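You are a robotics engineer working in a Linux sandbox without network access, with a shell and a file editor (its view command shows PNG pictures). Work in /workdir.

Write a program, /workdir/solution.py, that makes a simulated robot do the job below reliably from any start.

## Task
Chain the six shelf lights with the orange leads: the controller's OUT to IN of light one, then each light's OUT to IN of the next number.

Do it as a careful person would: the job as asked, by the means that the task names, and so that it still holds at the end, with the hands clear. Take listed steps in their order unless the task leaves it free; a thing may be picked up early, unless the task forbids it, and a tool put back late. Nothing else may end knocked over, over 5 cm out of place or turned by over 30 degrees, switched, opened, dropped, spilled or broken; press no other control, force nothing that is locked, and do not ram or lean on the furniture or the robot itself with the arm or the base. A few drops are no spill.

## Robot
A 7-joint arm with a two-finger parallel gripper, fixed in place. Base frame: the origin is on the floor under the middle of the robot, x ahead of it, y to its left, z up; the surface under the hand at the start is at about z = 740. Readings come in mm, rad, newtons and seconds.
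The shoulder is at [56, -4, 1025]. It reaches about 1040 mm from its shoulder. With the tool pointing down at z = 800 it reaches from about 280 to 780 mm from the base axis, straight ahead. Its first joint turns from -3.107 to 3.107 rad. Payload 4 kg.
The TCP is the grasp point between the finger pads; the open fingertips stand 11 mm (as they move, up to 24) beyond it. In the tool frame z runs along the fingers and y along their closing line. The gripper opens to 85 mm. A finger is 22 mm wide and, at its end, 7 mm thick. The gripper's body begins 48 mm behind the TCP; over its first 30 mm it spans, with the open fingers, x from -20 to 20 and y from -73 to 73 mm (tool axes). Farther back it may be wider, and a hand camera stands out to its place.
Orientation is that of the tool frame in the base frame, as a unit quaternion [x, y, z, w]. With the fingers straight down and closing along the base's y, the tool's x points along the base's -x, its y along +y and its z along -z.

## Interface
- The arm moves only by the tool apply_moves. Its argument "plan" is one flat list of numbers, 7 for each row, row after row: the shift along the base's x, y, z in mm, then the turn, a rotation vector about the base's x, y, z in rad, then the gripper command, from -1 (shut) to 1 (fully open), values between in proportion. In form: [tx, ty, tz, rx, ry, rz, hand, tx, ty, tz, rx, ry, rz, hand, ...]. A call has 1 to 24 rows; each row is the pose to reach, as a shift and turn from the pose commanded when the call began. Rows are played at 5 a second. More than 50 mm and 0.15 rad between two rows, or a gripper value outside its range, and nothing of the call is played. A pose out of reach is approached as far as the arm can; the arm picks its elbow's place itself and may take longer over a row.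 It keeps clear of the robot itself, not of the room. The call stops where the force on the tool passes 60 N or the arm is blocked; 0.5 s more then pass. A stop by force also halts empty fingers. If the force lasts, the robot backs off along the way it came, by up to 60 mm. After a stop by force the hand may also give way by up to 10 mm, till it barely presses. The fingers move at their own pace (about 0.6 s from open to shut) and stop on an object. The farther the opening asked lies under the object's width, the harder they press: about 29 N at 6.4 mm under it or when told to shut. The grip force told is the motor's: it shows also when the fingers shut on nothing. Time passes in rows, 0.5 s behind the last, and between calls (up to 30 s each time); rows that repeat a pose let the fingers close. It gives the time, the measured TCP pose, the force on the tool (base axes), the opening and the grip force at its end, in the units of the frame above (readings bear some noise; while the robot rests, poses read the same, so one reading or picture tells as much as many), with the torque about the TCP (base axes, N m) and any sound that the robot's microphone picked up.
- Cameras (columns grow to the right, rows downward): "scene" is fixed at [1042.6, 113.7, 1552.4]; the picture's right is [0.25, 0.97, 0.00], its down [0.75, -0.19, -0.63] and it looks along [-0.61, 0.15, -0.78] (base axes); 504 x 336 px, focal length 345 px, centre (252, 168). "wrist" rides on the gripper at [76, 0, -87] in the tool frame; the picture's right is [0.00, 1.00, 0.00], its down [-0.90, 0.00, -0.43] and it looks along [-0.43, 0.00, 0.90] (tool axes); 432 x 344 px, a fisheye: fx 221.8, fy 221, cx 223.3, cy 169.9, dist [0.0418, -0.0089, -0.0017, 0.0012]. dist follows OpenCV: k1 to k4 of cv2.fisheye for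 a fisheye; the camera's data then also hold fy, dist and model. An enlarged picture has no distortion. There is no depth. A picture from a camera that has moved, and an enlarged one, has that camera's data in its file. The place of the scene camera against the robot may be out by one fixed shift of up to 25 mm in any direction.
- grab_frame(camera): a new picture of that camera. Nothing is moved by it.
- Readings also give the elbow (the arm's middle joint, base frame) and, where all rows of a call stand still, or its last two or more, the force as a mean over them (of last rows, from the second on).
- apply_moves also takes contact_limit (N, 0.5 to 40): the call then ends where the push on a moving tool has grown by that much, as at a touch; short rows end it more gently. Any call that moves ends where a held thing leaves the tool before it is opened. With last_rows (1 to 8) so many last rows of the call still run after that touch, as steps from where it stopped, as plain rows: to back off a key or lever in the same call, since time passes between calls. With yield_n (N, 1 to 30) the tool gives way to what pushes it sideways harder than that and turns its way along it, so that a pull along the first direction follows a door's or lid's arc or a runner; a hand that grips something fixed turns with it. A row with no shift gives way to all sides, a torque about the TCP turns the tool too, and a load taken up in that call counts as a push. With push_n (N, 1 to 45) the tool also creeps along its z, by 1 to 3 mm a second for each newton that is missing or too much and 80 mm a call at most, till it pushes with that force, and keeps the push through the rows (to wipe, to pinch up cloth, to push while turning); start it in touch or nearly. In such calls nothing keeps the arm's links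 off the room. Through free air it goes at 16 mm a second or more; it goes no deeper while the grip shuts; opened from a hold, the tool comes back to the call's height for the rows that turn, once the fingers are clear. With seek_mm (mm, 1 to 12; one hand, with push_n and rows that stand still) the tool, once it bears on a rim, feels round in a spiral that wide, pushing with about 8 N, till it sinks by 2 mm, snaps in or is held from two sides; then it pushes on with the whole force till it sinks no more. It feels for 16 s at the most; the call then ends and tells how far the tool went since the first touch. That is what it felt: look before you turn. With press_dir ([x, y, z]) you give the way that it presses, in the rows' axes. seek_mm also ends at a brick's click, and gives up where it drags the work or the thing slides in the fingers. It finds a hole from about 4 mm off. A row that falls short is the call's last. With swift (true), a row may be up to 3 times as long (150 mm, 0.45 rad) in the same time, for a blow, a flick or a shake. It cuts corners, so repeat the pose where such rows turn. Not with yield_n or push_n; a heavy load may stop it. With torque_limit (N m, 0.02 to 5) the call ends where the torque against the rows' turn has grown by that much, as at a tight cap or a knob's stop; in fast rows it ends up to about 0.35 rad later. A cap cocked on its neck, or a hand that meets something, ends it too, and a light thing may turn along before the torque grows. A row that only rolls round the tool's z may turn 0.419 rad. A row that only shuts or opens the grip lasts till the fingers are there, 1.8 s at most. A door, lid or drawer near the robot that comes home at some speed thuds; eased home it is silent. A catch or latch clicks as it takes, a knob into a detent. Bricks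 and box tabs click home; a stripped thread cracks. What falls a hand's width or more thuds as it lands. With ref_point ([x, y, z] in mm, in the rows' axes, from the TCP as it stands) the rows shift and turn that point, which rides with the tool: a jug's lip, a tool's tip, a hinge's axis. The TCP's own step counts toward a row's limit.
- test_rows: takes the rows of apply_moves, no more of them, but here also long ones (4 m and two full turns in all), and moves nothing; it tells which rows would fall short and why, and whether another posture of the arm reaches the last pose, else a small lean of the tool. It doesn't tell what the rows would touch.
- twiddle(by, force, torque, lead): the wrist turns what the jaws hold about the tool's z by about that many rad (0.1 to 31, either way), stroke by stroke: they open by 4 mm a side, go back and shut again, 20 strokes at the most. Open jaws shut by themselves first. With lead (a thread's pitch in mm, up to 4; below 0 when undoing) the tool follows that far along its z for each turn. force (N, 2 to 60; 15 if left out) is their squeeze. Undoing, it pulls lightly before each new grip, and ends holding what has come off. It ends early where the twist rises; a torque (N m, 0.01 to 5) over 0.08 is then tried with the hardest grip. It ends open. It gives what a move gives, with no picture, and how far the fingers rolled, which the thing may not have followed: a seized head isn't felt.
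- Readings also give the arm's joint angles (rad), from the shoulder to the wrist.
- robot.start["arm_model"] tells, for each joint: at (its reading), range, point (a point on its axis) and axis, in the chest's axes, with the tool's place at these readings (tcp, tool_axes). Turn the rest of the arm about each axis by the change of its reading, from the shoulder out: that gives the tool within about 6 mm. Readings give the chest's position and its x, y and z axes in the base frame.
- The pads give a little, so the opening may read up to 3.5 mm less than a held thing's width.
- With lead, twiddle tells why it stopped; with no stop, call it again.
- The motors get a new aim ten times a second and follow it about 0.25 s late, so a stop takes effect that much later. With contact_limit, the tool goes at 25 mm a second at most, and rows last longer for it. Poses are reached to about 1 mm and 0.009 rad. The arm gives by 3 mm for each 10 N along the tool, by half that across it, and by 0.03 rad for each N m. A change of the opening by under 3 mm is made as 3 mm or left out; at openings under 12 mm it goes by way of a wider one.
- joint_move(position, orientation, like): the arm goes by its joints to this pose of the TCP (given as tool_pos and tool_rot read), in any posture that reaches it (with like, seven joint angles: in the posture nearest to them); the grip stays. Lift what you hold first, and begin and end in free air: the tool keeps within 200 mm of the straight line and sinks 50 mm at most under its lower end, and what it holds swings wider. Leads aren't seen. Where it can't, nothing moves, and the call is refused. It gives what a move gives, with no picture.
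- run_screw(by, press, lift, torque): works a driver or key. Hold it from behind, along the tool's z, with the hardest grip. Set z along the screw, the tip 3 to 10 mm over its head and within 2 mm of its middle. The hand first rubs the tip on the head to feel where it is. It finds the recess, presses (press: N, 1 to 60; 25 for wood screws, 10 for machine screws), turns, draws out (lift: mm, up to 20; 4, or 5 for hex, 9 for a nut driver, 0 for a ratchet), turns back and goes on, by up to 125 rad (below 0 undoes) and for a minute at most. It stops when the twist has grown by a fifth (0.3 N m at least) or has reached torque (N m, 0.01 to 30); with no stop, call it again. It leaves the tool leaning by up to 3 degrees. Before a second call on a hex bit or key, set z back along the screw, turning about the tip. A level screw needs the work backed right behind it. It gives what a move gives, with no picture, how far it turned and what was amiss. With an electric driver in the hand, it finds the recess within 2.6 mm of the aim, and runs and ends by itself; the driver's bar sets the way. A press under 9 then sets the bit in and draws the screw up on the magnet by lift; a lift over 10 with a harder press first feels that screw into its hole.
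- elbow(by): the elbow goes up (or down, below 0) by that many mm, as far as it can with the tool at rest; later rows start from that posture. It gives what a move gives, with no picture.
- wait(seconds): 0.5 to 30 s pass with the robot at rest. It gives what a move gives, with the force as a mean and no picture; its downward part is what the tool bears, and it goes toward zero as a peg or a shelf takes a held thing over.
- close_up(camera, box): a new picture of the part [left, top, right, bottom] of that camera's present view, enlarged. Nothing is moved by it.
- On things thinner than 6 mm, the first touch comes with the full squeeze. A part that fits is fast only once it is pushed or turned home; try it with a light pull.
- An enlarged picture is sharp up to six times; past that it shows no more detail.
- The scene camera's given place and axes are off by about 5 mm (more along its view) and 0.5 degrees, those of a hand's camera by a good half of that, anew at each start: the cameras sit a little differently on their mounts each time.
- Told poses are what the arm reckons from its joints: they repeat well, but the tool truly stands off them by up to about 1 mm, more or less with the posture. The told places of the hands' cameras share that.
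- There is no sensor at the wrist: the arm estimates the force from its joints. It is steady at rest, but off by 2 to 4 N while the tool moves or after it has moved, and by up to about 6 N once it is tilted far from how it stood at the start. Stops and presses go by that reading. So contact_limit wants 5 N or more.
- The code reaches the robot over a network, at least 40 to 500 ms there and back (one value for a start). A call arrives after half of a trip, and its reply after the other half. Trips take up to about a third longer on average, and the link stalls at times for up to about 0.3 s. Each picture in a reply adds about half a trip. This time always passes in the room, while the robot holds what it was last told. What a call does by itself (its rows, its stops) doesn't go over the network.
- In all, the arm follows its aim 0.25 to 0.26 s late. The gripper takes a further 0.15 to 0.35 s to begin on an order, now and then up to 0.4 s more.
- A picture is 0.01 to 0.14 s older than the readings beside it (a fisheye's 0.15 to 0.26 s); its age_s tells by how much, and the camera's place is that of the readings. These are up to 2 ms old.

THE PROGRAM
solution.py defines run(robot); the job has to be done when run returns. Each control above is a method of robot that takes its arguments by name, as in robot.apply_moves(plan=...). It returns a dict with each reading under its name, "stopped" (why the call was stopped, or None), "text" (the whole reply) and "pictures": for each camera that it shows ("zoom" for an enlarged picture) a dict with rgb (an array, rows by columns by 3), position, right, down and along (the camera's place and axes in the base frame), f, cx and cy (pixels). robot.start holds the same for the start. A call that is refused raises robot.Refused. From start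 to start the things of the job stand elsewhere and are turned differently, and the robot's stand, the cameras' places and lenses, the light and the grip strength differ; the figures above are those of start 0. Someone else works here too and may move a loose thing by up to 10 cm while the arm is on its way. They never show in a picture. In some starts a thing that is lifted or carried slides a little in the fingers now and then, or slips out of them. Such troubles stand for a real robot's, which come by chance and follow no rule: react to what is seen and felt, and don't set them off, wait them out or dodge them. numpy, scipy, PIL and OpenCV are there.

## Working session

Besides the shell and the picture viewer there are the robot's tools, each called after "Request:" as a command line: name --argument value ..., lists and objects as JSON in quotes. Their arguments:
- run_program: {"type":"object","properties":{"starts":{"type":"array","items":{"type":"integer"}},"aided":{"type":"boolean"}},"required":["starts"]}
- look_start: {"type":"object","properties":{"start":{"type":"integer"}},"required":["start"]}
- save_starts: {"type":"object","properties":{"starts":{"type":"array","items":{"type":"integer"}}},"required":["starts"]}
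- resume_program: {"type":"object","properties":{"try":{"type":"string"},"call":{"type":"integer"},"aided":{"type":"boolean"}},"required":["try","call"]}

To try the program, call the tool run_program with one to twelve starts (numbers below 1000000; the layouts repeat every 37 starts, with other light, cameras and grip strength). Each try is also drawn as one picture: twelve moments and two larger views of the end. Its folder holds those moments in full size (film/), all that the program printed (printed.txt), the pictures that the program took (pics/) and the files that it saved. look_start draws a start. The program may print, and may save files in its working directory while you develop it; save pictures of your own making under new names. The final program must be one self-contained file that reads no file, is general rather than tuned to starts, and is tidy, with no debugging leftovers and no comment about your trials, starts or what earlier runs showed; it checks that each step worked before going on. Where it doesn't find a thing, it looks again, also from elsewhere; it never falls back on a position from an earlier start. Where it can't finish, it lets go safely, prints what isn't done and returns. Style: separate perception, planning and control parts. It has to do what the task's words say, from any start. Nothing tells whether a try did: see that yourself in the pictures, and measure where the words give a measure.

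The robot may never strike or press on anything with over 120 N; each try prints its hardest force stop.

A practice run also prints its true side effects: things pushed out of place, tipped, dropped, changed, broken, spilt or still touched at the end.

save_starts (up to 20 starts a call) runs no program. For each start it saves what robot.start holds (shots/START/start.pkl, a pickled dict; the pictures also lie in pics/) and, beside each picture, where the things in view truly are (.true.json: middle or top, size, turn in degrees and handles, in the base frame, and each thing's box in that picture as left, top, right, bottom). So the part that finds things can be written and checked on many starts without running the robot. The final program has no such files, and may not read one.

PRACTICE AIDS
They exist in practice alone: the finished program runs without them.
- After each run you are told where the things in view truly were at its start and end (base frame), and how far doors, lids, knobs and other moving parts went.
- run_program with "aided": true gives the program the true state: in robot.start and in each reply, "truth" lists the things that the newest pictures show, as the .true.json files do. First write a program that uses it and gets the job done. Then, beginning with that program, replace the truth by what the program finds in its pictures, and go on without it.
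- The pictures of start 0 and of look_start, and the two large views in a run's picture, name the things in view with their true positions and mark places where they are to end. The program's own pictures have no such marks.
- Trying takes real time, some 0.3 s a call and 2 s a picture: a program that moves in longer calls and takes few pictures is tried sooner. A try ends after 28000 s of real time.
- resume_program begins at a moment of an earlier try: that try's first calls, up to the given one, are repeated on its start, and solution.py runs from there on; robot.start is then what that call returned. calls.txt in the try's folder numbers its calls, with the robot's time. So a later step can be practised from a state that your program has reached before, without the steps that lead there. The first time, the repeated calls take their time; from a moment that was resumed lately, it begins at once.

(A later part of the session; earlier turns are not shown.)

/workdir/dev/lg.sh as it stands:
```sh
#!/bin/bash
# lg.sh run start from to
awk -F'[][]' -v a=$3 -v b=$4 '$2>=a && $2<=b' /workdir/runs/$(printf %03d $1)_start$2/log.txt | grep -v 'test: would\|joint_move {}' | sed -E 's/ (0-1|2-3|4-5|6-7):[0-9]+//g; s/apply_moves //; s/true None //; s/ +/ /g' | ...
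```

```bash
cd /workdir && cat src/30_board.py
```

```text
# --------------------------------------------------------------------------
# Perception: the board
# --------------------------------------------------------------------------

def warmth(rgb):
    return (rgb[..., 0] - rgb[..., 2]) / (rgb[..., 0] + rgb[..., 2] + 20)


def redness(rgb):
    return (rgb[..., 0] - rgb[..., 1]) / (rgb[..., 0] + rgb[..., 1] + 20)


def rough_board_place(view):
    """Where orange and blue crowd together in the scene picture, or None."""
    grid = plan_grid(UP * (SURFACE_GUESS + TOP_HEIGHT / 2), heading(0), 1100, 1100, 2.5)
    rgb = view.colours(grid)

    def density(mask, reach):
        return ndimage.gaussian_filter(cv2.resize(mask.astype(np.float32), (110, 110), interpolation=cv2.INTER_AREA), reach / 20)

    orange = (redness(rgb) > 0.15) & (warmth(rgb) > 0.33)
    blue = (warmth(rgb) < -0.12) & (rgb[..., 2] > 1.15 * rgb[..., 1])
    score = density(orange, 130) * np.sqrt(density(blue, 110))
    if score.max() < 1e-4:
        return None
    row, column = np.unravel_index(score.argmax(), score.shape)
    return grid[8 * row + 4, 8 * column + 4] + UP * TOP_HEIGHT / 2


def round_blobs(mask, smallest, largest):
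    """Column, row and diameter of the round blobs in a mask."""
    count, labels, stats, _ = cv2.connectedComponentsWithStats(mask.astype(np.uint8), connectivity=4)
    for label in range(1, count):
        x, y, width, height, area = stats[label]
        diameter = 2 * np.sqrt(area / np.pi)
        if smallest <= diameter <= largest and max(width, height) < 1.5 * diameter:
            rows, columns = np.nonzero(labels[y:y + height, x:x + width] == label)
            spreads = np.linalg.eigvalsh(np.cov(columns, rows))
            if spreads[1] < 1.7 * spreads[0] and spreads.sum() < 1.12 * diameter ** 2 / 8:
                yield x + columns.mean(), y + rows.mean(), diameter


def ring_colour(view, middle, radius):
    return np.median(view.colours(ring(middle, radius, 24)[None])[0], axis=0)


def find_lenses(view, middle, half=420):
    """The amber lenses of the lights: warm discs on pale housings."""
    grid = plan_grid(middle, heading(0), half, half, 1.0)
    warm = cv2.GaussianBlur(warmth(view.colours(grid)), (0, 0), 1.0)
    lenses = []
    for threshold in (0.35, 0.25, 0.45, 0.15):
        for x, y, _ in round_blobs(ndimage.binary_fill_holes(warm > threshold), 0.78 * LENS_DIAMETER, 1.3 * LENS_DIAMETER):
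            point = grid_point(grid, x, y)
            around = ring_colour(view, point, 0.8 * LENS_DIAMETER)
            pale = abs(warmth(around)) < 0.15 and around[2] > 1.4 * ring_colour(view, point, 5)[2]
            if pale and nearest_distance(point, lenses) > LENS_DIAMETER:
                lenses.append(point)
    return lenses


def find_holes(view, middle, half=290, pitch=0.5):
    """Pixels of the sockets: small dark discs on a pale ground."""
    grid = plan_grid(middle, heading(0), half, half, pitch)
    grey = cv2.GaussianBlur(view.colours(grid).min(axis=2), (0, 0), 0.4 / pitch)
    ground = cv2.morphologyEx(grey, cv2.MORPH_CLOSE, disc(13 / pitch))
    depth = ground - grey
    deepest = cv2.dilate(depth, disc(7 / pitch))
    mask = (depth > 0.45 * deepest) & (deepest > 0.14 * ground) & (ground > 0.45 * np.percentile(ground, 99.5))
    holes = [grid_point(grid, x, y) for x, y, _ in round_blobs(filled_spots(mask, pitch), 6 / pitch, 11.8 / pitch)]
    holes = [h for h in holes if abs(warmth(ring_colour(view, h, 2))) < 0.25
             and ring_colour(view, h, 1.5).sum() < 0.88 * ring_colour(view, h, 8).sum()]
    return view.project(np.reshape(holes, (-1, 3)))[0]


def filled_spots(mask, pitch):
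    """Close the bright line that a socket's metal rim draws inside of its dark spot."""
    return cv2.morphologyEx(mask.astype(np.uint8), cv2.MORPH_CLOSE, disc(2.5 / pitch))


def clusters(points, reach):
    """Index lists of points that lie together."""
    groups = []
    for i, point in enumerate(points):
        group = next((g for g in groups if norm(points[g].mean(axis=0) - point) < reach), None)
        if group is None:
            groups.append([i])
        else:
            group.append(i)
    return groups


def calibrate(pictures, middle):
    """Fit the hand camera's mount and the sockets' places to several views of the board.
    The arm may stand a little off in each view; the spacing of a light's sockets gives the scale."""
    views = [View(p) for p in pictures]
    sightings = [(k, pixel) for k, view in enumerate(views) for pixel in find_holes(view, middle)]
    places = np.array([views[k].on_level(pixel, middle[2]) for k, pixel in sightings])
    groups = [g for g in clusters(places, 13) if len(g) >= 2]
    if len(groups) < 8:
        raise StepFailed("too few sockets are in view")
    seen = [(n, *sightings[i]) for n, group in enumerate(groups) for i in group]
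    hole, shot = np.array([(n, k) for n, k, _ in seen]).T
    eyes, axes = np.array([views[k].position for k in shot]), np.array([views[k].axes for k in shot])
    local_rays = np.array([views[k].rays(pixel) @ views[k].axes for _, k, pixel in seen])
    spreads = np.r_[[2.0] * 3, [0.004] * 3, np.tile([0.3] * 3 + [0.0008] * 3, len(views))]

    def holes_of(x):
        return np.column_stack([x[len(spreads):-1].reshape(-1, 2), np.full(len(groups), x[-1])])

    def misses(x):
        own = x[6:len(spreads)].reshape(-1, 6)[shot]
        rays = np.einsum("nij,nj->ni", turn(own[:, 3:]) @ axes @ turn(x[3:6]), local_rays)
        return np.cross(holes_of(x)[hole] - eyes - own[:, :3] - axes @ x[:3], rays)

    def spacings(x):
        return pdist(holes_of(x)) - SOCKET_SPACING

    def errors(x):
        return np.r_[misses(x)[trusted].ravel() / noise, x[:len(spreads)] / spreads, spacings(x)[paired] / 0.15]

    guess = np.r_[0 * spreads, np.ravel([places[g].mean(axis=0)[:2] for g in groups]), middle[2]]
    trusted, paired = np.ones(len(seen), bool), []
    for noise in (0.4, 0.15, 0.07):
        guess = least_squares(errors, guess, loss="soft_l1", f_scale=1.5, x_scale="jac", ftol=1e-4).x
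        trusted, paired = norm(misses(guess)) < 0.5 + 2 * noise, np.abs(spacings(guess)) < 1.5
    support = np.bincount(hole[trusted], minlength=len(groups))
    return guess[:6], holes_of(guess)[support >= 2]


def ink(views, middle, right, half_width, half_height):
    """The print on a level patch, from 0 (ground) to 1, averaged over the views that show it."""
    grid = plan_grid(middle, right, half_width, half_height, 0.5)
    patches = []
    for view in views:
        grey = view.colours(grid).mean(axis=2)
        darkest, ground = np.percentile(grey, [3, 70])
        if grey.min() > 3 and darkest < 0.9 * ground:
            patches.append((view.project(middle)[1], np.clip((ground - grey) / (ground - darkest), 0, 1)))
    if not patches:
        raise StepFailed("a label cannot be read")
    return np.mean([patch for _, patch in sorted(patches, key=lambda p: p[0])[:3]], axis=0)


def glyph(patch):
    """A patch's biggest mark, cut out at the size of the digit patterns."""
    labels, count = ndimage.label(patch > 0.45)
    rows, columns = ndimage.find_objects(labels)[np.bincount(labels.ravel())[1:].argmax()]
    height = rows.stop - rows.start
    middle = ((columns.start + columns.stop - 1) / 2, (rows.start + rows.stop - 1) / 2)
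    cut = cv2.getRectSubPix(patch.astype(np.float32), (round(height * 7 / 11), height), middle)
    return cv2.resize(cut, (7, 11), interpolation=cv2.INTER_AREA)


DIGIT_ROWS = [
    "0015820 0378730 0378730 0047760 1688861 0278730",
    "0179930 1898981 1798981 0069970 1898861 0798981",
    "0279930 2982893 1872793 0188970 1872110 1981682",
    "0018930 3971793 0112792 0385970 1886630 2981120",
    "0008930 0222982 0007971 0583970 1898971 2985630",
    "0008930 0005960 0006971 0762970 1542792 2998981",
    "0008930 0039710 0111892 2852970 0110793 2982893",
    "0008930 0288200 2861793 3965982 2751793 2981793",
    "0008930 0795110 2972792 4999994 3972782 2982892",
    "0008930 2999882 1798971 1224981 2898971 0798981",
    "0006820 2788872 0378730 0002760 0378730 0278730",
]
DIGITS = np.array([[[int(c) for c in word] for word in row.split()] for row in DIGIT_ROWS]).transpose(1, 0, 2)


class Board:
    """The lights and the controller.  `inputs` and `outputs` hold the sockets by the light's
    number; the controller's is output 0.  Link k joins the sockets 2k and 2k + 1."""

    def __init__(self, lenses, right, inputs, outputs):
        self.lenses = np.array(lenses)
        self.links = range(len(inputs))
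        self.sockets = np.array([socket for link in self.links for socket in (outputs[link], inputs[link + 1])])
        self.middle = self.lenses.mean(axis=0)
        self.axes = np.column_stack([right, np.cross(UP, right), UP])
        self.top = self.middle[2]
        self.table = self.top - TOP_HEIGHT
        housings = [self.local(lens) + [[-56, -40, -TOP_HEIGHT], [56, 14, 0]] for lens in lenses]
        housings.append(self.local(outputs[0]) + [[-26, -28, -TOP_HEIGHT], [128, 38, 0]])
        corners = np.concatenate(housings)
        plate = np.array([corners.min(axis=0) - [12, 17, 0], corners.max(axis=0) + [15, 9, PLATE_HEIGHT - TOP_HEIGHT]])
        self.boxes = np.array([plate, *housings])

    def local(self, points):
        return (points - self.middle) @ self.axes

    def clearance(self, points):
        """Distance of points from the board and the table."""
        local = self.local(points)
        distance = points[..., 2] - self.table
        for low, high in self.boxes:
            distance = np.minimum(distance, box_distance(local - (low + high) / 2, (high - low) / 2))
        return distance

    def sight(self, eye, rays):
        """How far rays go before they meet the board."""
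        return first_hit(self.local(eye), rays @ self.axes, self.boxes)

    def distance_beside(self, points):
        """How far points lie outside of the board's outline."""
        low, high = self.boxes[0, :, :2]
        return box_distance(self.local(points)[..., :2] - (low + high) / 2, (high - low) / 2)

    def corners(self, margin):
        """The corners of the board's outline, widened by a margin, on the table."""
        (left, near), (right, far) = self.boxes[0, :, :2] + [[-margin], [margin]]
        return self.middle + np.array([[left, near, -TOP_HEIGHT], [right, near, -TOP_HEIGHT],
                                       [right, far, -TOP_HEIGHT], [left, far, -TOP_HEIGHT]]) @ self.axes.T

    def misses(self, lenses, holes, motion=(0.0, 0.0, 0.0)):
        """How far lenses and holes that are seen lie from the board's own, in units of what
        is usual, once the board is shifted along x and y and turned as `motion` says."""
        def moved(points):
            return self.middle + (points - self.middle) @ turn(UP * motion[2]).T + level(motion)

        return np.r_[nearest_distance(lenses, moved(self.lenses)) / 2.2, nearest_distance(holes, moved(self.sockets)) / 1.2]

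    def move_onto(self, lenses, holes):
        """Follow the board to where its lenses and holes are seen; give its old and its new pose."""
        if len(lenses) < 2 or len(lenses) + len(holes) < 4:
            raise StepFailed("the board has moved out of view")
        trials = [level(seen - self.middle - turn(UP * angle) @ (own - self.middle)) + UP * angle
                  for seen, own, angle in itertools.product(lenses, self.lenses, np.arange(-45, 46, 1.5) * DEG)]
        guess = min(trials, key=lambda motion: np.minimum(self.misses(lenses, holes, motion), 5).sum() + norm(motion) / 40)
        motion = least_squares(lambda x: self.misses(lenses, holes, x), guess, loss="cauchy", x_scale=[1, 1, 0.01]).x
        old, new = Pose(self.middle, 0), Pose(self.middle + level(motion), motion[2])
        self.lenses, self.sockets = (new.to_base(old.to_tool(points)) for points in (self.lenses, self.sockets))
        self.middle, self.axes = new.position, turn(UP * motion[2]) @ self.axes
        return old, new


def board_marks(views, middle):
    """The lenses and the empty sockets on which several views agree."""
    lenses = [lens - LENS_HEIGHT * UP for view in views for lens in find_lenses(view, middle + LENS_HEIGHT * UP, 300)]
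    holes = [hole for view in views for hole in view.on_level(find_holes(view, middle, 240), middle[2])]
    return [np.reshape([np.median(seen[group], axis=0) for group in clusters(seen, 6) if len(group) >= 2], (-1, 3))
            for seen in (np.array(lenses), np.array(holes))]


def read_board(views, holes):
    """Tell the sockets apart by the numbers and words that are printed beside them."""
    seen = np.array([lens for view in views for lens in find_lenses(view, holes.mean(axis=0) + LENS_HEIGHT * UP, 300)])
    lenses = [np.median(seen[group], axis=0) - LENS_HEIGHT * UP for group in clusters(seen, 12)]
    beside = [np.flatnonzero(np.abs(norm(holes - lens) - SOCKET_SPACING / 2 - 1) < 5) for lens in lenses]
    lights = [(lens, holes[near]) for lens, near in zip(lenses, beside) if len(near)]
    whole = [(lens, pair) for lens, pair in lights if len(pair) == 2]
    if len(lights) != len(DIGITS) or not whole:
        raise StepFailed("not all six lights are in view")
    roughly = np.cross(sum(lens - pair.mean(axis=0) for lens, pair in whole), UP)
    right = unit(sum((a - b) * np.sign((a - b) @ roughly) for _, (a, b) in whole))
    away = np.cross(UP, right)

    marks = [glyph(ink(views, lens - 25 * away, right, 12, 13)).ravel() for lens, _ in lights]
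    likeness = np.corrcoef(marks, DIGITS.reshape(len(DIGITS), -1))[:len(marks), len(marks):]
    order, digits = linear_sum_assignment(-likeness)
    if likeness[order, digits].min() < 0.6:
        raise StepFailed("a light's number cannot be read")

    def word_width(place):
        return np.ptp(np.flatnonzero(ink(views, place - 31 * away, right, 16, 6).max(axis=0) > 0.55))

    inputs, outputs = {}, {}
    for (lens, sockets), digit in zip(lights, digits):
        out_side = max((-right, right), key=lambda side: word_width(lens + side * SOCKET_SPACING / 2))
        for socket in sockets:
            (outputs if (socket - lens) @ out_side > 0 else inputs)[digit + 1] = socket

    def darkness_around(hole):
        shades = [[ring_colour(view, hole, radius).sum() for radius in (8, 17)] for view in views]
        return np.median([1 - outer / inner for inner, outer in shades if min(inner, outer) > 0] or [0])

    apart = [hole for hole in holes if nearest_distance(hole, [lens for lens, _ in lights]) > 50]
    if apart and darkness_around(max(apart, key=darkness_around)) > 0.35:
        outputs[0] = max(apart, key=darkness_around)
    if not all(n + 1 in inputs and n in outputs for n in range(len(DIGITS))):
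        raise StepFailed("not all sockets are in view")
    return Board([lens for lens, _ in lights], right, inputs, outputs)


def white_of(views, board):
    """The camera's colour cast, taken from the lights' pale housings."""
    shades = np.array([ring_colour(view, socket, 9) for view in views for socket in board.sockets[1::2]])
    shades = shades[shades.min(axis=1) > 20]
    return np.median(shades / shades.mean(axis=1, keepdims=True), axis=0)


def fit_scene_mount(picture, board):
    """The scene camera's true shift and turn, from where it sees the lenses and the sockets."""
    def fit(mount, pixels, known, reach):
        distances, nearest = cKDTree(known).query(View(picture, mount).on_level(pixels, known[0, 2]))
        points, pixels = known[nearest[distances < reach]], pixels[distances < reach]
        if len(points) < 3:
            return mount
        camera = {**picture, "rgb": picture["rgb"][:1, :1]}
        return least_squares(lambda x: np.r_[(View(camera, x).project(points)[0] - pixels).ravel(), x[:3] / 40, x[3:] * 45],
                             mount, loss="soft_l1", x_scale="jac").x

    told = View(picture)
    lenses = told.project(np.reshape(find_lenses(told, board.middle + LENS_HEIGHT * UP, 300), (-1, 3)))[0]
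    mount = fit(np.zeros(6), lenses, board.lenses + LENS_HEIGHT * UP, 45)
    return fit(mount, find_holes(View(picture, mount), board.middle), board.sockets, 4)


class Table:
    """Where there is bare table round the board, told by its colour."""

    PITCH = 5.0

    def __init__(self, views, board, lying):
        """`lying` are points of things that are known to lie on the table."""
        self.axes = board.axes
        grid = plan_grid(board.middle - UP * TOP_HEIGHT, board.axes[:, 0], 700, 700, self.PITCH)
        self.corner = grid[0, 0]
        certain = np.zeros(grid.shape[:2], np.uint8)
        hull = cv2.convexHull(np.rint(self.cells(np.vstack([lying, board.corners(0)]))).astype(np.int32))
        cv2.fillConvexPoly(certain, hull, 1)
        sample = (certain > 0) & (board.distance_beside(grid) > 25)
        votes = np.zeros(certain.shape)
        for view in views:
            rgb = view.colours(grid)
            seen = rgb.min(axis=2) > 0
            if np.sum(seen & sample) > 200:
                tint = np.dstack([cv2.medianBlur(warmth(rgb), 5), 1.5 * cv2.medianBlur(redness(rgb), 5)])
                alike = norm(tint - np.median(tint[seen & sample], axis=0)) < 0.04
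                votes += np.where(alike | ndimage.binary_dilation(redness(rgb) > 0.1, iterations=2), 1, -1) * seen
        near = ndimage.distance_transform_edt(certain == 0) * self.PITCH < 130
        bare = ndimage.binary_fill_holes(ndimage.binary_dilation(certain, iterations=2) | (near & (votes > 0)))
        labels = ndimage.label(ndimage.binary_opening(bare, iterations=3))[0]
        self.depth = ndimage.distance_transform_edt(labels == labels[certain > 0].max()) * self.PITCH

    def cells(self, points):
        return ((points - self.corner) @ self.axes)[..., :2] * [1, -1] / self.PITCH

    def margin(self, points):
        """How far points lie inside of the table's known part."""
        return ndimage.map_coordinates(self.depth, np.atleast_2d(self.cells(points)).T[::-1], order=1)
```

```bash
cd /workdir && cat dev/x_probe.py; ls runs | grep ^019; N=70 W=150 dev/lg.sh 19 $(ls runs | grep ^019_start | head -1 | sed 's/.*start//; s/\..*//') 0 400
```

```text
def _rel(arm,ds,**k):
    rows=[[*d,0,0,0,2*arm.opening/FULL_GAP-1] for d in ds]
    return arm.note(arm.robot.apply_moves(plan=np.ravel(rows).astype(float).tolist(),**k),arm.pose.azimuth)
class _Stop(Exception): pass
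def _ph(s,held,socket):
    arm=s.arm; start=plugging_pose(held,socket,arm.pose.azimuth); fw=unit(level(start.axes[:,2])); sd=np.cross(UP,fw); M=np.array([fw,sd,UP])
    def tr():
        p=held.in_base(arm.pose); t=_tp(p,s.camera.detail(p.centre,36).picture['truth']); return t and (M@(np.array(t['centre'])-p.centre),t['tilt'])
    P=lambda:M@(arm.pose.position-start.position)
    _log('X true',tr(),'slant',round(np.arcsin(held.direction[0])/DEG))
    arm.follow([start.shifted(8*sd+5*UP)],step=5,settle=2)
    r=_rel(arm,[-UP*.6*(i+1) for i in range(24)],contact_limit=6); _log('X ref',P(),M@r['ft_force'])
    r=_rel(arm,[-UP*1.5]*3); _log('X ref+1.5',P(),M@r['ft_force'])
    r=_rel(arm,[-UP*1.5]*3); _log('X ref+3',P(),M@r['ft_force']); z0=P()[2]
    _rel(arm,[UP*5]*2)
    for o in (6,4.5,3,1.5,-6,-4.5,-3,-1.5,0):
        arm.follow([start.shifted(o*fw+(z0+2)*UP)],step=5,settle=2); a=P()
        r=_rel(arm,[-UP*2,-UP*4,-UP*5,-UP*5]); _log('X hop',o,P()-[a[0],a[1],z0],M@r['ft_force'])
        if o: _rel(arm,[UP*3,UP*6,UP*6])
    _log('X true',tr()); n=arm.heard['snap']
    for i in range(9):
        r=_rel(arm,[-UP*2]*3); _log('X push',3+2*(i+1),P()-z0*UP,M@r['ft_force'],tr())
        if arm.heard['snap']>n or r['stopped']: break
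    _rel(arm,[UP*r['ft_force'][2]*.2]*3)
    _D['cnt']=_D.get('cnt',0)+1
    if _D['cnt']>=3: s.let_go(); raise _Stop()
    return arm.heard['snap']>n
Hand.push_home=_ph
_work=Job.work
def _w(s):
    arm,b=s.arm,s.board
    for k in (0,2,5):
        spot=b.lenses[k]-25*b.axes[:,1]; p=Pose(spot+UP*(FINGERTIP+7),outward(spot)); arm.opening=0
        arm.travel(p.shifted(80*UP)); arm.follow([p],step=20,settle=2)
        r=_rel(arm,[-UP*.6*(i+1) for i in range(24)],contact_limit=6); z=[arm.pose.position[2]-24]; f=[r['ft_force'][2]]
        for _ in range(2): r=_rel(arm,[-UP*1.5]*3); z.append(arm.pose.position[2]-24); f.append(r['ft_force'][2])
        _log('X top',b.top,np.array(z),f,arm.gap); _rel(arm,[UP*10]); arm.follow([p.shifted(120*UP)])
    arm.follow([s.hand.above(arm.pose)]); _work(s)
Job.work=_w
019_start3703
019_start3704
019_start3711
[43] {'contact_limit': 6} [511.2, 451.3, 800.3] F [-0.2, 0.0, 1.0] gap 0.0 ["stopped in row 22
[45] X top 777.75 [776.3 776.3 776.3] [1.0, 3.8, 5.1] 0.0
[55] {'contact_limit': 6} [605.5, 362.2, 800.1] F [-1.1, -0.6, 2.1] gap 0.0 ["stopped in row 20
[58] X top 777.75 [776.1 776.1 776.1] [2.1, 3.4, 6.3] 0.0
[68] {'contact_limit': 6} [638.8, 209.0, 800.1] F [-0.5, -0.5, 0.4] gap 0.0 ["stopped in row 21
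[70] X top 777.75 [776.1 776.1 776.1] [0.4, 2.6, 5.4] 0.0
[88] look 1 3 ............ (-1,-138,6)-(285,-143,6):3 (371,-177,6)-(93,-111,6):4 (340,-89,6)-(53,-87,6):5 strays []
[103] look 2 3 ............ (413,-14,6)-(493,262,9):3 (515,-158,6)-(448,120,12):8 (-1,-138,6)-(285,-143,6):3 (371,-177,6)-(93,-111,6):4 (340,-89,6)-(5
[116] look 3 3 ............ (-126,-153,6)-(-108,133,6):2 (413,-14,6)-(493,262,9):3 (515,-158,6)-(448,120,12):8 (-1,-138,6)-(285,-143,6):3 (371,-177,6)
[116] plan open 5.46 grip [-108 133 6] pitch 0 c 0.56 slant 30 az -3 roll 0 -> 1 az -83 aside 0 spot ([-153, -54], 133)
[131] aim 4 [ 3.3 -1.5 0. ] err [ 2.2 -3.6 1.3] tilt 90/90
[151] X true (array([ 1.7, 0.1, -2.7]), 1) slant 30
[156] {'contact_limit': 6} [506.6, 472.4, 817.9] F [-0.6, 0.9, 0.5] gap 12.1 ["stopped in row 15
[156] X ref [0.2 7.7 0.9] [ 1. -0.4 0.5]
[158] X ref+1.5 [0.1 7.7 0.9] [0.9 0.6 3.3]
[159] X ref+3 [0.1 7.7 0.9] [1. 1.1 4.6]
[162] X hop 6 [-0.3 -0.3 -0.1] [1.8 2.4 4. ]
[166] X hop 4.5 [-0.6 -0.4 0.1] [0.8 2.5 5.1]
[170] X hop 3 [-0.2 -0.1 -0.1] [2.2 1.9 4.3]
[173] X hop 1.5 [-0. -0.1 -0.2] [1.2 2.1 2.7]
[177] X hop -6 [-0.3 0. -0.2] [2.4 1.2 3.8]
[181] X hop -4.5 [-0. -0.1 -0.3] [1. 2.3 3.9]
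[184] X hop -3 [ 0. -0.2 -1.2] [2.1 0.2 1.2]
[188] X hop -1.5 [ 0.1 -0.1 -1.2] [0.6 1.3 2.8]
[192] X hop 0 [-0.4 -0.9 -1.2] [0.1 0.8 3.1]
[192] X true (array([ 2.4, 0.2, -2.4]), 2)
[193] X push 5 [-0.5 -0.6 -2. ] [0. 1. 5.] (array([ 2.4, 0.1, -2.6]), 2)
[194] X push 7 [-0.7 -0.6 -2.6] [0. 2.4 6.9] (array([ 2.5, 0.2, -3. ]), 2)
[195] X push 9 [-0.7 -0.6 -3.5] [-0.2 3.2 9.8] (array([ 2.5, 0.2, -3.2]), 2)
[197] X push 11 [-0.7 -0.6 -3.9] [-0.2 4. 11.9] (array([ 2.6, 0.2, -2.8]), 2)
[198] X push 13 [-0.9 -0.6 -4.6] [ 0.4 4.9 14.9] (array([ 1.9, -0.4, -3.1]), 2)
[199] X push 15 [-0.9 -0.6 -4.9] [ 0.3 5.4 16.2] (array([ 1.9, -0.4, -2.8]), 2)
[200] X push 17 [-1. -0.7 -5.4] [ 0.4 6. 18.3] (array([ 1.9, -0.4, -2.3]), 2)
[202] X push 19 [-1. -0.8 -5.8] [ 0.4 6.6 19.9] (array([ 1.9, -0.2, -3. ]), 1)
[203] {} [512.3, 478.5, 808.0] F [-3.0, -5.2, 16.9] gap 12.1 ['heard: snap']
[203] X push 21 [-0.9 -0.6 -9.9] [-0.6 6. 16.9] (array([ 1.8, -0.4, -2.9]), 1)
[232] BOARD MOVED [-0. 0.4 0. ] 0.0
[232] look 5 4 .x.......... 1-(-161,-52,7):9 (414,-14,6)-(493,261,9):3 (515,-158,6)-(448,120,12):8 (-1,-138,6)-(286,-144,6):3 (371,-178,6)-(94,-111,6)
[232] plan close 5.27 grip [-161 -52 7] pitch 2 c 0.99 slant -52 az -23 roll 0 -> 0 az -71 aside 0 spot None
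[243] aim 6 [ 0.4 0.8 -0.1] err [1.8 0.9 2.4] tilt 88/90
[258] X true (array([-0.2, 1. , -0.4]), 3) slant -52
[264] {'contact_limit': 6} [541.7, 557.6, 812.7] F [2.6, -2.1, 2.1] gap 12.1 ["stopped in row 19
[264] X ref [-0.3 7.8 -1.4] [ 3.2 -0.8 2.1]
[266] X ref+1.5 [-0.4 7.9 -1.5] [ 3.1 -1.7 4.3]
[267] X ref+3 [-0.4 7.9 -1.5] [ 2.9 -2.2 5.4]
[270] X hop 6 [-0.3 0.4 -0.1] [ 0.2 -2.8 4.6]
[274] X hop 4.5 [-0.2 -0.2 0.1] [ 1.7 -1.4 4.5]
[278] X hop 3 [-0.1 -0.3 -0.5] [ 3. -1.1 3.6]
[281] X hop 1.5 [-0.3 -1. -2.1] [ 2.7 -2.5 4. ]
[285] X hop -6 [-0.3 -0.1 -0.1] [ 2.3 -1.5 2.1]
[289] X hop -4.5 [ 0.3 -0.3 -0.1] [ 4. -1.5 3.8]
[293] X hop -3 [-0.2 0.8 -0.2] [ 1.7 -2.7 3.4]
[296] X hop -1.5 [ 0.5 -0.1 -0.1] [ 1.9 -1.8 3.8]
[300] X hop 0 [ 0.3 -0.1 -1.7] [ 3. -2.3 3.6]
[300] X true (array([ 0. , 0.5, -0.6]), 2)
[301] X push 5 [ 0.1 -0.2 -2.6] [ 3. -2.4 5.8] (array([-0.2, 0.7, -0.7]), 1)
[302] X push 7 [-0. -0.2 -3. ] [ 3.2 -2.9 7.2] (array([-0.2, 0.7, -0.4]), 1)
[304] X push 9 [-0.1 -0.1 -3.9] [ 3.3 -3.2 8.9] (array([-0.1, 0.7, -0.5]), 1)
[305] X push 11 [-0.2 -0.1 -4.4] [ 3.3 -3.7 10.2] (array([-0. , 0.7, 0. ]), 1)
[306] X push 13 [-0.1 -0.3 -4.9] [ 3.6 -4.4 13. ] (array([-0.2, 0.9, -0.6]), 1)
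[307] X push 15 [-0.2 -0.4 -5.4] [ 3.2 -5.7 14.7] (array([-0.1, 0.9, -0.1]), 1)
[308] X push 17 [-0.3 -0.5 -7.4] [ 2.5 -5.9 14.3] (array([ 0.1, 1. , -0.1]), 1)
[310] {} [538.4, 550.1, 803.4] F [-0.6, -5.1, 14.3] gap 12.1 ['heard: snap']
[310] X push 19 [-0.2 -0.4 -9.2] [ 1.6 -4.9 14.3] (array([-0.1, 0.9, -0.3]), 1)
[327] look 7 4 xx.......... 1-0:15 (414,-14,6)-(493,261,9):3 (515,-158,6)-(448,120,12):8 (-1,-138,6)-(286,-144,6):3 (371,-178,6)-(94,-111,6):4 (340,-8
[327] plan open 4.28 grip [ 53 -87 6] pitch 0 c 0.52 slant -42 az -91 roll 0 -> 2 az 79 aside 0 spot ([-104, -25], 123)
[347] aim 8 [ 1.6 1.3 -0. ] err [2.1 0.3 1.2] tilt 90/90
[372] X true (array([ 1.6, 0.2, -2.2]), 1) slant -42
[377] {'contact_limit': 6} [555.0, 418.7, 816.1] F [-2.4, 1.7, 2.7] gap 12.1 ["stopped in row 14
[377] X ref [-0.4 7.9 -0.2] [2.8 0.9 2.7]
```

```bash
cd /workdir && cat src/50_reach.py src/55_plan.py
```

```text
# --------------------------------------------------------------------------
# Planning: reach and viewpoints
# --------------------------------------------------------------------------

def reach_margin(pose):
    """How far a pose lies inside of the arm's reach with the elbow up, in mm."""
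    arm = pose.position - WRIST_TO_TCP * pose.axes[:, 2] - SHOULDER
    span = norm(arm)
    margin = min(UPPER_ARM + FOREARM - 8 - span, span - 290)
    if margin < 0:
        return margin
    along = (span ** 2 + UPPER_ARM ** 2 - FOREARM ** 2) / (2 * span)
    lift = unit(UP - unit(arm) * arm[2] / span)
    elbow = unit(arm) * along + lift * np.sqrt(UPPER_ARM ** 2 - along ** 2)
    bend = np.arccos(np.clip(unit(arm - elbow) @ pose.axes[:, 2], -1, 1))
    return min(margin, 200 * (WRIST_BEND_LIMIT - bend))


def drawn_in(pose, margin=15.0):
    """A pose, moved toward or away from the robot till it is within reach."""
    shifts = sorted(np.arange(-300, 101, 10), key=abs)
    poses = (pose.shifted(shift * heading(outward(pose.position))) for shift in shifts)
    return next((near for near in poses if reach_margin(near) > margin), pose)


def aiming_pose(eye, target, azimuth):
    """The hand camera at `eye`, with the target amid the part of its view that is free of fingers."""
    ahead, aside, rise = turn(-UP * azimuth) @ unit(target - eye)
    return Pose.placing(CAMERA_AT, eye, azimuth, np.arcsin(ahead) + CAMERA_PITCH - 16 * DEG, np.arctan2(aside, -rise))


def viewpoints(target, eye_height, count=3, spread=22 * DEG, phase=0.0, twist=0.0):
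    """Poses on a cone round a target; the cone leans toward the robot as far as reach demands.
    On its two sides the hand is turned by `twist`, either way."""
    out, best = outward(target), []
    for lean in np.array([0, 4, -4, 8, -8, 12, -12, 16, -16, 20, 24, 28, 32, 36, 40, 44]) * DEG:
        poses = []
        for i in range(count):
            across = heading(phase + np.pi + 2 * np.pi * i / count) * [0.8, 1, 0]
            way = turn(UP * out) @ turn([0, -lean, 0]) @ (UP + np.tan(spread) * across)
            eye = target + way * (eye_height - target[2]) / way[2]
            pose = aiming_pose(eye, target, out + twist * np.clip(1.5 * across[1], -1, 1))
            if reach_margin(pose) > 10 and norm(level(pose.position)) > 270:
                poses.append(pose)
        best = max(best, poses, key=len)
        if len(best) == count:
            break
    return best


def ring(middle, radius, count=12):
    return np.array([middle + radius * heading(2 * np.pi * i / count) for i in range(count)])


# --------------------------------------------------------------------------
# Planning: grips and ways
# --------------------------------------------------------------------------

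GRIP_GAP, OPEN_GAPS = 2 * BODY_HALF, (28.0, 21.0)
APPROACH, HOVER = 60.0, 12.0
BEND_LENGTH, HANG_BEHIND, HANG_BELOW = 30.0, 75.0, 180.0

# Slants of a grip with their costs: to plug in, the same from the table, and just to move a plug about.
PLUGGING_SLANTS = {slant * DEG: ((abs(slant) - 37) / 25) ** 2 for slant in (15, 22, 30, 35, 42, 50, 58, -30, -42, -52, -60, -68)}
FLAT_SLANTS = [slant for slant in PLUGGING_SLANTS if abs(slant) > 32 * DEG]
MOVING_SLANTS = {slant * DEG: 0.0 for slant in (40, 55, 72, 90, -90, -108, -125, -140)}

COST, FIRST = attrgetter("cost"), itemgetter(0)


def cheapest(options, count):
    """The best of options that begin with their cost."""
    return [option for option in sorted(options, key=FIRST)[:count] if option[0] < np.inf]


class Obstacles:
    """What the hand should keep clear of.  Cords in the air give way, so they cost little."""

    MARGIN, MARGIN_UNDER_TIPS = 3.0, 0.4

    def __init__(self, board, plugs, cords):
        self.board, self.plugs, self.cords = board, plugs, cords
        self.cord = cord = np.concatenate([np.zeros((0, 3)), *cords])
        stiff = np.reshape([plug.point(np.array([-17.0, -8, 0, 8, 15])) for plug in plugs], (-1, 3))
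        seated = nearest_distance(level(stiff), level(board.sockets)) < 5
        self.points = np.vstack([cord, stiff])
        self.radii = np.r_[np.full(len(cord), CORD_RADIUS), np.tile([4.0, 7, 7, 7, 4], len(plugs))]
        self.weights = np.r_[np.where(board.clearance(cord) < 8, 0.3, 0.03), np.where(seated, 3.0, 0.7)]

    def overlap(self, distances, margin):
        return self.weights @ np.clip(self.radii + margin - distances, 0, 20)

    def cost(self, pose, gap, held=None):
        """How much the hand at a pose, with the plug that it holds, is in the way of things."""
        skin = HandShape.skin(gap)
        points = pose.to_base(skin) + np.outer(skin[:, 2] > 0, (self.MARGIN - self.MARGIN_UNDER_TIPS) * UP)
        if np.any(self.board.clearance(points[points[:, 2] < self.board.top + self.MARGIN]) < self.MARGIN):
            return np.inf
        boxes = HandShape.boxes(gap)
        local = pose.to_tool(self.points)
        distances = box_distance(local[:, None] - boxes.mean(axis=1), np.ptp(boxes, axis=1) / 2).min(axis=1)
        if held:
            along = np.clip((local - held.centre) @ held.direction, TAIL_END - 25, PIN_TIP)
            distances = np.minimum(distances, norm(local - held.point(along)) - BODY_HALF)
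        return self.overlap(distances, 2.0)

    def way_cost(self, poses, held):
        """The worst moment of a way, the arm's reach included."""
        dense = densify(poses, 22, 0.3)
        strain = max(map(strain_of, dense))
        return strain if strain == np.inf else strain + max(self.cost(pose, GRIP_GAP, held) for pose in dense)

    def snag_cost(self, poses, held):
        """The risk that the held plug hooks a cord on its way and pinches it against the socket."""
        track = np.array([pose.to_base(held.point(BODY_FRONT)) for pose in densify(poses, 6, 0.3)])
        return 6 * np.clip((22 - nearest_distance(track, self.cord).min()) / 14, 0, 1)

    def clearest_entry(self, way, held, allowed):
        """The cost of a way to a socket, and the way.  Where cords arch over the socket,
        it is changed so that the plug comes down beside them and slips in underneath."""
        end, ways = way[-1], [(self.snag_cost(way[-3:], held), way)]
        for aside in np.vstack([ring(np.zeros(3), radius, 10) for radius in (1, 22, 44)]) if ways[0][0] > 0 else []:
            entry = [end.shifted(aside + 55 * UP), end.shifted(aside + 2 * UP), end]
            if allowed(entry[0]):
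                ways.append((self.snag_cost([way[-3], *entry], held) + norm(aside) / 50, way[:-2] + entry))
        return min(((cost + 0.6 * self.way_cost(way, held), way) for cost, way in cheapest(ways, 5)), key=FIRST)


def strain_of(pose):
    """A cost that grows toward the limits of the arm's reach and of its last joint."""
    margin = reach_margin(pose)
    twist = abs(pose.azimuth - outward(pose.position))
    if margin < 0 or twist > 190 * DEG:
        return np.inf
    return 1.5 * max(0.0, 1 - margin / 25) + 3 * (max(0.0, twist - 140 * DEG) / (40 * DEG)) ** 2


@dataclass
class Grip:
    """A way to take a plug.  `slant` is the angle between the pin and the fingers;
    it is negative where the cord, not the pin, points to the camera side."""
    plug: Plug
    pose: Pose
    gap: float
    slant: float
    cost: float

    @cached_property
    def held(self):
        """The plug in the tool frame, once the fingers have squared it up."""
        return Plug(self.pose.to_tool(self.plug.centre) * [1, 0, 1], turn([0, self.slant, 0]))

    def backed(self, distance):
        return self.pose.shifted(distance * unit(UP - self.pose.axes[:, 2]))


def gripping_pose(plug, roll, slant, depth):
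    """The fingertips reach `depth` past the plug's axis and leave the end of its body free."""
    frame = Plug.along(plug.centre, plug.direction, roll + np.pi).axes
    sine, cosine = abs(np.sin(slant)), abs(np.cos(slant))
    above = FINGERTIP * sine + FINGER_HALF_WIDTH * cosine - depth
    ahead = (BODY_FRONT - 4 - FINGERTIP * cosine - FINGER_HALF_WIDTH * sine) * np.sign(np.cos(slant))
    axes = frame @ turn([0, -abs(slant), 0]) @ turn(UP * np.pi * (slant < 0))
    return Pose.from_axes(plug.centre + frame @ [above, 0, ahead], axes, outward(plug.centre))


def usual_hold(slant):
    """A plug in the tool frame, when it has been taken from the table."""
    plug = Plug.along(np.zeros(3), heading(0))
    return plug.in_tool(gripping_pose(plug, 0, slant, 5))


def grips_of(plug, obstacles, slants=PLUGGING_SLANTS):
    """The best grip of a plug for each slant, cheapest first."""
    steep = plug.direction[2] < -0.85
    rolls = np.arange(-180, 180, 15) if steep else np.arange(-45, 46, 15)
    best = []
    for slant, slant_cost in slants.items():
        options = []
        for roll, depth in itertools.product(rolls * DEG, (12.0, 8.0, 5.0, 3.0)):
            pose = gripping_pose(plug, roll, slant, depth)
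            skew = np.arccos(np.clip(np.abs(pose.axes[:, 1] @ plug.axes[:, :2]).max(), 0, 1))
            cost = strain_of(pose) + (skew / (25 * DEG)) ** 4 + (pose.roll / (25 * DEG)) ** 2 + 12 / depth ** 2 + slant_cost
            if cost < 12 and pose.axes[2, 2] < -0.45:
                options += [Grip(plug, pose, gap, slant, cost + extra) for gap, extra in zip(OPEN_GAPS, (0, 0.7))]
        cheapest = None
        for grip in sorted(options, key=COST):
            if cheapest and cheapest.cost <= grip.cost:
                break
            grip.cost += obstacles.cost(grip.pose, GRIP_GAP) + 0.3 * strain_of(grip.backed(APPROACH / 2))
            if grip.cost < np.inf:
                grip.cost += max(obstacles.cost(grip.backed(distance), grip.gap) for distance in (0, 12, 30, APPROACH))
            if grip.cost < (cheapest.cost if cheapest else np.inf):
                cheapest = grip
        best += [cheapest] if cheapest else []
    return sorted(best, key=COST)


def plugging_pose(held, tip, azimuth):
    """The pose in which the held plug points straight down, with its pin's tip at a place."""
    return Pose.placing(held.point(PIN_TIP), tip, azimuth, -np.arctan2(held.direction[0], held.direction[2]))


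def lean_of(held, azimuth):
    """The bearing toward which the hand leans when the held plug points down."""
    return azimuth + np.pi * (held.direction[0] < 0)


def leans_at(socket, held, obstacles):
    """The azimuths at which a plug can be pushed into a socket, each with its cost."""
    leans = []
    for azimuth in outward(socket) + np.arange(-180, 181, 12) * DEG:
        poses = [plugging_pose(held, socket + UP * height, azimuth) for height in (-PIN_LENGTH, 25)]
        cost = max(map(strain_of, poses))
        if cost < np.inf:
            cost += max(obstacles.cost(pose, OPEN_GAPS[1]) for pose in poses)
        if cost < np.inf:
            leans.append((azimuth, cost))
    return leans


def is_slack(first, second):
    """Whether a cord joins two plugs with length to spare and without a sharp bend."""
    chord = second.point(TAIL_END) - first.point(TAIL_END)
    cosines = np.array([-first.direction @ unit(chord), second.direction @ unit(chord)])
    return norm(chord) + np.sum(1.6 * BEND_LENGTH * (1 - np.sqrt((1 + np.clip(cosines, -1, 1)) / 2))) < CORD_LENGTH - 25


def arch_cost(held, azimuth, picked_at, lying, final):
    """How much the cord is twisted and wound round the hand as a lead's second plug goes in.
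    `lying` and `final` are this plug's bearings from the first one."""
    azimuth, picked_at, final = lean_of(held, azimuth), lean_of(held, picked_at), wrap(final, lying)
    twist = azimuth - picked_at + wrap(picked_at - lying) + 2 * (lying - final)
    return (twist / (190 * DEG)) ** 2 + (wrap(azimuth - final) / (108 * DEG)) ** 4 + abs(lying - final) / (180 * DEG)


def laying_pose(grip, lay, rotation):
    """The pose that puts a gripped plug down as `lay`, turned by about `rotation` from how it lay."""
    azimuth = wrap(bearing(lay.direction) + np.pi * (grip.slant < 0), grip.pose.azimuth + rotation)
    pose = Pose.placing(grip.held.centre, lay.centre, azimuth, np.pi / 2 - grip.slant % np.pi)
    lowest = pose.to_base(HandShape.skin(GRIP_GAP))[:, 2].min()
    return pose.shifted(UP * max(1.5, lay.centre[2] - BODY_HALF + 2.5 - lowest))


def swinging_way(grip, anchor, end, highest):
    """Lift a lead's loose plug as far as its cord allows, turn it there and bring it down to a pose."""
    held = grip.held
    start, goal = grip.plug.centre, held.in_base(end).centre
    first, last = (place + min(0.45, highest / 250, max(0, 1 - 100 / norm(level(place - anchor.centre)))) * (anchor.centre - place)
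                   for place in (start, goal))
    stations = [(first, grip.pose.azimuth, np.clip(grip.pose.tilt, -20 * DEG, 20 * DEG)),
                ((first + last) / 2, (grip.pose.azimuth + end.azimuth) / 2, 0),
                (last, end.azimuth, np.clip(end.tilt, -20 * DEG, 20 * DEG))]
    way = [grip.pose.shifted(25 * UP + 8 * norm(level(grip.plug.direction)) * unit(level(anchor.centre - start)))]
    for place, *angles in stations:
        heights = anchor.centre[2] + np.arange(highest, 25, -10)
        poses = (drawn_in(Pose.placing(held.centre, level(place) + UP * height, *angles), 10) for height in heights)
        way.append(next((pose for pose in poses if is_slack(anchor, held.in_base(pose))), None))
    return None if None in way else way + [end.shifted(15 * UP), end]


def landing_way(held, socket, azimuth, lay):
    """Set the hanging plug of a lead down on its pin, topple it so that it lies as `lay`
    does, and take the held one from there to a socket."""
    touch = lay.point(PIN_TIP) + UP * (HANG_BELOW - BODY_HALF) + HANG_BEHIND * heading(lean_of(held, azimuth))
    onward = level(socket - touch)
    tips = [touch + share * onward + rise * UP for share, rise in ((0, 40), (0, 4), (0.3, -20), (0.6, -55))]
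    return [plugging_pose(held, tip, azimuth) for tip in [*tips, socket + UP * (HOVER + 20), socket + UP * HOVER]]


def detour(start, goal, board):
    """The corners by which a hanging plug gets round the board."""
    corners = list(level(board.corners(35)))
    routes = [[], *([corner] for corner in corners), *map(list, itertools.permutations(corners, 2))]

    def length(route):
        points = np.array([level(start), *route, level(goal)])
        samples = np.linspace(points[:-1], points[1:], 20)
        return norm(np.diff(points, axis=0)).sum() + 20 * max(0, -board.distance_beside(samples).min())

    return min(routes, key=length)


def hanging_way(grip, lead, end, board, table):
    """Lift a lead by one plug till it hangs free over the table, and carry it to where its landing begins."""
    raised, height = [grip.pose.shifted(30 * UP)], end.position[2] + 12
    angles = grip.pose.azimuth, np.clip(grip.pose.tilt, -25 * DEG, 25 * DEG)
    places = plan_grid(grip.plug.centre, heading(0), 300, 300, 20).reshape(-1, 3)
    costs = (norm(places - grip.plug.centre) + nearest_distance(level(places), level(lead.points))
             + 6 * np.maximum(45 - board.distance_beside(places), 0) + 4 * np.maximum(90 - table.margin(places), 0))
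    poses = (Pose(level(place) + UP * height, *angles) for place in places[np.argsort(costs)])
    lifted = next((pose for pose in poses if reach_margin(pose) > 25), end)
    if board.distance_beside(lead.points).min() < 0:
        over = Pose(level(grip.plug.centre + lead.points.mean(axis=0)) / 2 + UP * (height + 90), *angles)
        raised += [over, lifted.at_height(height + 90)]
    places = np.array([level(lifted.position), *detour(lifted.position, end.position, board), level(end.position)])
    shares = np.cumsum(norm(np.diff(places, axis=0)) + 1)
    turning = [Pose(place + UP * height, *lifted.toward(end, (share / shares[-1]) ** 2).angles)
               for place, share in zip(places[1:-1], shares)]
    return raised[:1] + [drawn_in(pose, 12) for pose in densify([*raised, lifted, *turning, end], 130, 0.7)[:-1]]


# --------------------------------------------------------------------------
# Planning: what to do next
# --------------------------------------------------------------------------

@dataclass
class Plan:
    """Take a plug and carry it along `way`; then push it into the socket with the given
    number, or let go of it if there is none.  `lay` is the plug that ends on the table."""
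    kind: str
    grip: Grip
    way: list
    cost: float
    socket: int = None
    lay: Plug = None

    @property
    def course(self):
        return [self.grip.pose, *self.way]

    def likeness(self, other):
        """A cost for trying this plan after another one has been tried."""
        def alike(a, b):
            return norm(a.position - b.position) < 15 and norm(a.angles - b.angles) < 20 * DEG

        same_remedy = self.kind == other.kind and self.kind not in ("open", "close")
        return 3 * alike(self.grip.pose, other.grip.pose) + 1.5 * alike(self.course[-1], other.course[-1]) + 5 * same_remedy


class Planner:
    """Makes plans for the bench as it is known."""

    def __init__(self, bench, table):
        self.bench, self.board, self.table = bench, bench.board, table

    def place_cost(self, points, edge=70.0):
        """A cost for points near the table's edge or near the board."""
        margin, beside = self.table.margin(points), self.board.distance_beside(np.atleast_2d(points))
        return np.where((margin < 22) | (beside < 15), np.inf, 5 * np.maximum(1 - margin / edge, 0) + 5 * np.maximum(1 - beside / 50, 0))

    def likely_grips(self, lay, obstacles):
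        """The grips of a plug that is going to lie about as `lay` does."""
        strayed = [lying_plug(lay.centre, bearing(lay.direction) + error * DEG, self.board.table) for error in (0, -28, 28)]
        for slant in FLAT_SLANTS:
            poses = [gripping_pose(plug, 0, slant, 5) for plug in strayed]
            if strain_of(poses[0]) < np.inf:
                cost = np.mean([min(strain_of(pose) + obstacles.cost(pose, OPEN_GAPS[0]), 12) for pose in poses])
                yield Grip(lay, poses[0], OPEN_GAPS[0], slant, PLUGGING_SLANTS[slant] + cost)

    def lays_round(self, anchor, shapes, obstacles):
        """How the far plug of a lead that stands in the socket `anchor` can lie: the cost of its place,
        the cost of closing the link from there, and the plug.  `shapes` are its distances and bends."""
        first, second = self.board.sockets[[anchor, anchor ^ 1]]
        crowded = Obstacles(self.board, [*obstacles.plugs, seated_plug(first)], obstacles.cords)
        closings = {slant: leans_at(second, usual_hold(slant), crowded) for slant in FLAT_SLANTS}
        for angle, (distance, bend) in itertools.product(np.arange(0, 360, 10) * DEG, shapes):
            lay = lying_plug(first + distance * heading(angle), angle + bend * DEG, self.board.table)
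            cost = self.place_cost(lay.centre)[0]
            if cost < np.inf:
                cord = np.linspace(level(first), level(lay.centre), 20)[4:]
                cost += min(obstacles.overlap(nearest_distance(level(obstacles.points), cord), 10), 4)
                yield cost, min((grip.cost + lean + arch_cost(grip.held, azimuth, grip.pose.azimuth, angle, bearing(second - first))
                                 for grip in self.likely_grips(lay, crowded) for azimuth, lean in closings[grip.slant]), default=np.inf), lay

    def landings(self, lays, held, obstacles):
        """Ways to begin a link: cost, the way, the socket to begin with and the far plug's lay."""
        options = []
        for number, rated in lays.items():
            socket = self.board.sockets[number]
            leans = leans_at(socket, held, obstacles)
            for lay_cost, lay in rated:
                onward = bearing(socket - lay.centre)
                options += cheapest([(lay_cost + cost + (wrap(lean_of(held, azimuth) - onward) / (50 * DEG)) ** 2, number, azimuth, lay)
                                     for azimuth, cost in leans], 3)
        for cost, number, azimuth, lay in cheapest(options, 40):
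            straight = landing_way(held, self.board.sockets[number], azimuth, lay)
            extra, way = obstacles.clearest_entry(straight, held, lambda pose: (pose.position - straight[-1].position) @ lay.direction > -12)
            yield cost + extra, way, number, lay

    def opening(self, link, leads):
        """Plans that bring the first plug of one of the given leads into a socket of a link."""
        bench, board = self.bench, self.board
        if not leads:
            return
        fixed = bench.obstacles(leads[0].plugs[0], bench.arches.values())
        lays = {}
        for number in (2 * link, 2 * link + 1):
            rated = [(cost + min(closing, 7) + 0.1 * min(closing, 20) + (215 - norm(lay.centre - board.sockets[number])) / 25, lay)
                     for cost, closing, lay in self.lays_round(number, [(210, 0), (185, 0), (160, 0)], fixed)]
            lays[number] = cheapest(rated, 30)
        by_slant, options = {}, []
        for lead in leads:
            others = points_of([other for other in bench.loose if not other.has(lead.plugs[0])])
            nearness = nearest_distance(lead.cord, others)
            tangle = 2 * np.any(nearness < 8) + 3 * np.any(nearness[:len(nearness) // 3] < 8)
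            for grip in grips_of(lead.plugs[0], bench.obstacles(lead.plugs[0]))[:3]:
                if grip.slant not in by_slant:
                    by_slant[grip.slant] = list(self.landings(lays, grip.held, fixed))
                options += cheapest([(grip.cost + tangle + cost + 5 * max(0, 1 - nearest_distance(lay.centre, others) / 60)
                                      + norm(lay.centre - grip.plug.centre) / 150 + abs(way[0].azimuth - grip.pose.azimuth) / (200 * DEG),
                                      grip, lead, way, number, lay) for cost, way, number, lay in by_slant[grip.slant]], 3)
        for cost, grip, lead, landing, number, lay in cheapest(options, 30):
            way = hanging_way(grip, lead, landing[0], board, self.table)
            yield Plan("open", grip, way + landing, cost + 0.5 * max(map(strain_of, densify(way + landing[:1], 50, 0.3))), number, lay)

    def closing(self, anchor):
        """Plans that bring the far plug of the lead in the socket `anchor` into the link's other socket."""
        seated, plug = self.bench.lead_from(anchor).plugs
        socket, obstacles = self.board.sockets[anchor ^ 1], self.bench.obstacles(plug)
        lying, final = bearing(plug.centre - seated.centre), bearing(socket - seated.centre)
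        options = [(grip.cost + cost + arch_cost(grip.held, azimuth, grip.pose.azimuth, lying, final), grip, azimuth)
                   for grip in grips_of(plug, obstacles) for azimuth, cost in leans_at(socket, grip.held, obstacles)]
        for cost, grip, azimuth in cheapest(options, 24):
            way = swinging_way(grip, seated, plugging_pose(grip.held, socket + UP * HOVER, azimuth), 150)
            if way:
                extra, way = obstacles.clearest_entry(way, grip.held, lambda pose: is_slack(seated, grip.held.in_base(pose)))
                yield Plan("close", grip, way, cost + extra, anchor ^ 1)

    def pressing(self, number):
        """Plans that take a new grip of a plug that stands in a socket, to push it home."""
        plug = self.bench.standing[number]
        return (Plan("press", grip, [], grip.cost, number) for grip in grips_of(plug, self.bench.obstacles(plug)))

    def relaying(self, anchor):
        """Plans that lay the far plug of the lead in the socket `anchor` so that it is easier to take.
        The cord springs back, so the plug is turned farther than it is to lie."""
        seated, plug = self.bench.lead_from(anchor).plugs
        obstacles = self.bench.obstacles(plug)
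        grips, lying = grips_of(plug, obstacles, MOVING_SLANTS), bearing(plug.centre - seated.centre)
        lasting = 0.45 * norm(level(plug.direction)) * np.clip(wrap(bearing(plug.direction) - lying), -1, 1)
        shapes = [(distance, lasting / DEG + side * bend) for distance, bend in ((200, 5), (190, 18), (165, 38), (135, 55)) for side in (-1, 1)]
        options = []
        for cost, closing, lay in self.lays_round(anchor, shapes, obstacles) if grips else []:
            side = wrap(bearing(lay.centre - seated.centre), lying)
            bend = (wrap(bearing(lay.direction) - side) - lasting) / 0.55
            overbent = lying_plug(lay.centre, side + bend, self.board.table)
            for grip in grips:
                end = laying_pose(grip, overbent, side + bend - wrap(lean_of(grip.held, grip.pose.azimuth), lying))
                options.append((cost + closing + (bend / (70 * DEG)) ** 2 + abs(side - lying) + grip.cost + strain_of(end), grip, end, lay))
        for (cost, grip, end, lay), highest in itertools.product(cheapest(options, 20), (40, 150)):
            way = swinging_way(grip, seated, end, highest)
            if way:
                yield Plan("relay", grip, way, cost + 0.6 * obstacles.way_cost(way, grip.held) + highest / 200, lay=lay)

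    def fetching(self, leads):
        """Plans that lay one of the given leads out straight, where its first plug is easy to take."""
        board = self.board
        places = plan_grid(level(board.middle) + UP * (board.table + BODY_HALF), board.axes[:, 0], 480, 420, 30).reshape(-1, 3)
        places = places[self.place_cost(places, 45) < 2]
        for lead in leads:
            plug = lead.plugs[0]
            obstacles = self.bench.obstacles(plug, [other for other in self.bench.leads if not other.has(plug)])
            grips, lines, options = grips_of(plug, self.bench.obstacles(plug), MOVING_SLANTS), [], []
            for angle in bearing(board.axes[:, 0]) + np.arange(0, 360, 22.5) * DEG if grips else []:
                stretches = [places - back * heading(angle) for back in np.arange(-20, CORD_LENGTH + 60, 30)]
                costs = np.max([self.place_cost(points, 50) + np.maximum(4 - nearest_distance(level(points), level(obstacles.points)) / 10, 0)
                                for points in stretches], axis=0) + norm(places - plug.centre) / 300
                lines += cheapest(zip(costs, places, itertools.repeat(angle)), 4)
            for cost, place, angle in lines:
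                lay = lying_plug(place, angle, board.table)
                cost += min(map(COST, self.likely_grips(lay, obstacles)), default=np.inf)
                for grip in grips:
                    end = laying_pose(grip, lay, outward(place) - grip.pose.azimuth)
                    options.append((cost + grip.cost + strain_of(end) + abs(end.azimuth - grip.pose.azimuth) / 3, grip, end, lay))
            for cost, grip, end, lay in cheapest(options, 10):
                landing = [drawn_in(end.shifted(rise * UP - back * lay.direction), 12)
                           for back, rise in ((270, 310), (250, 240), (150, 170), (40, 70), (10, 20))] + [end]
                way = hanging_way(grip, lead, landing[0], board, self.table) + landing
                yield Plan("fetch", grip, way, cost + 0.6 * obstacles.way_cost(way, grip.held), lay=lay)
```

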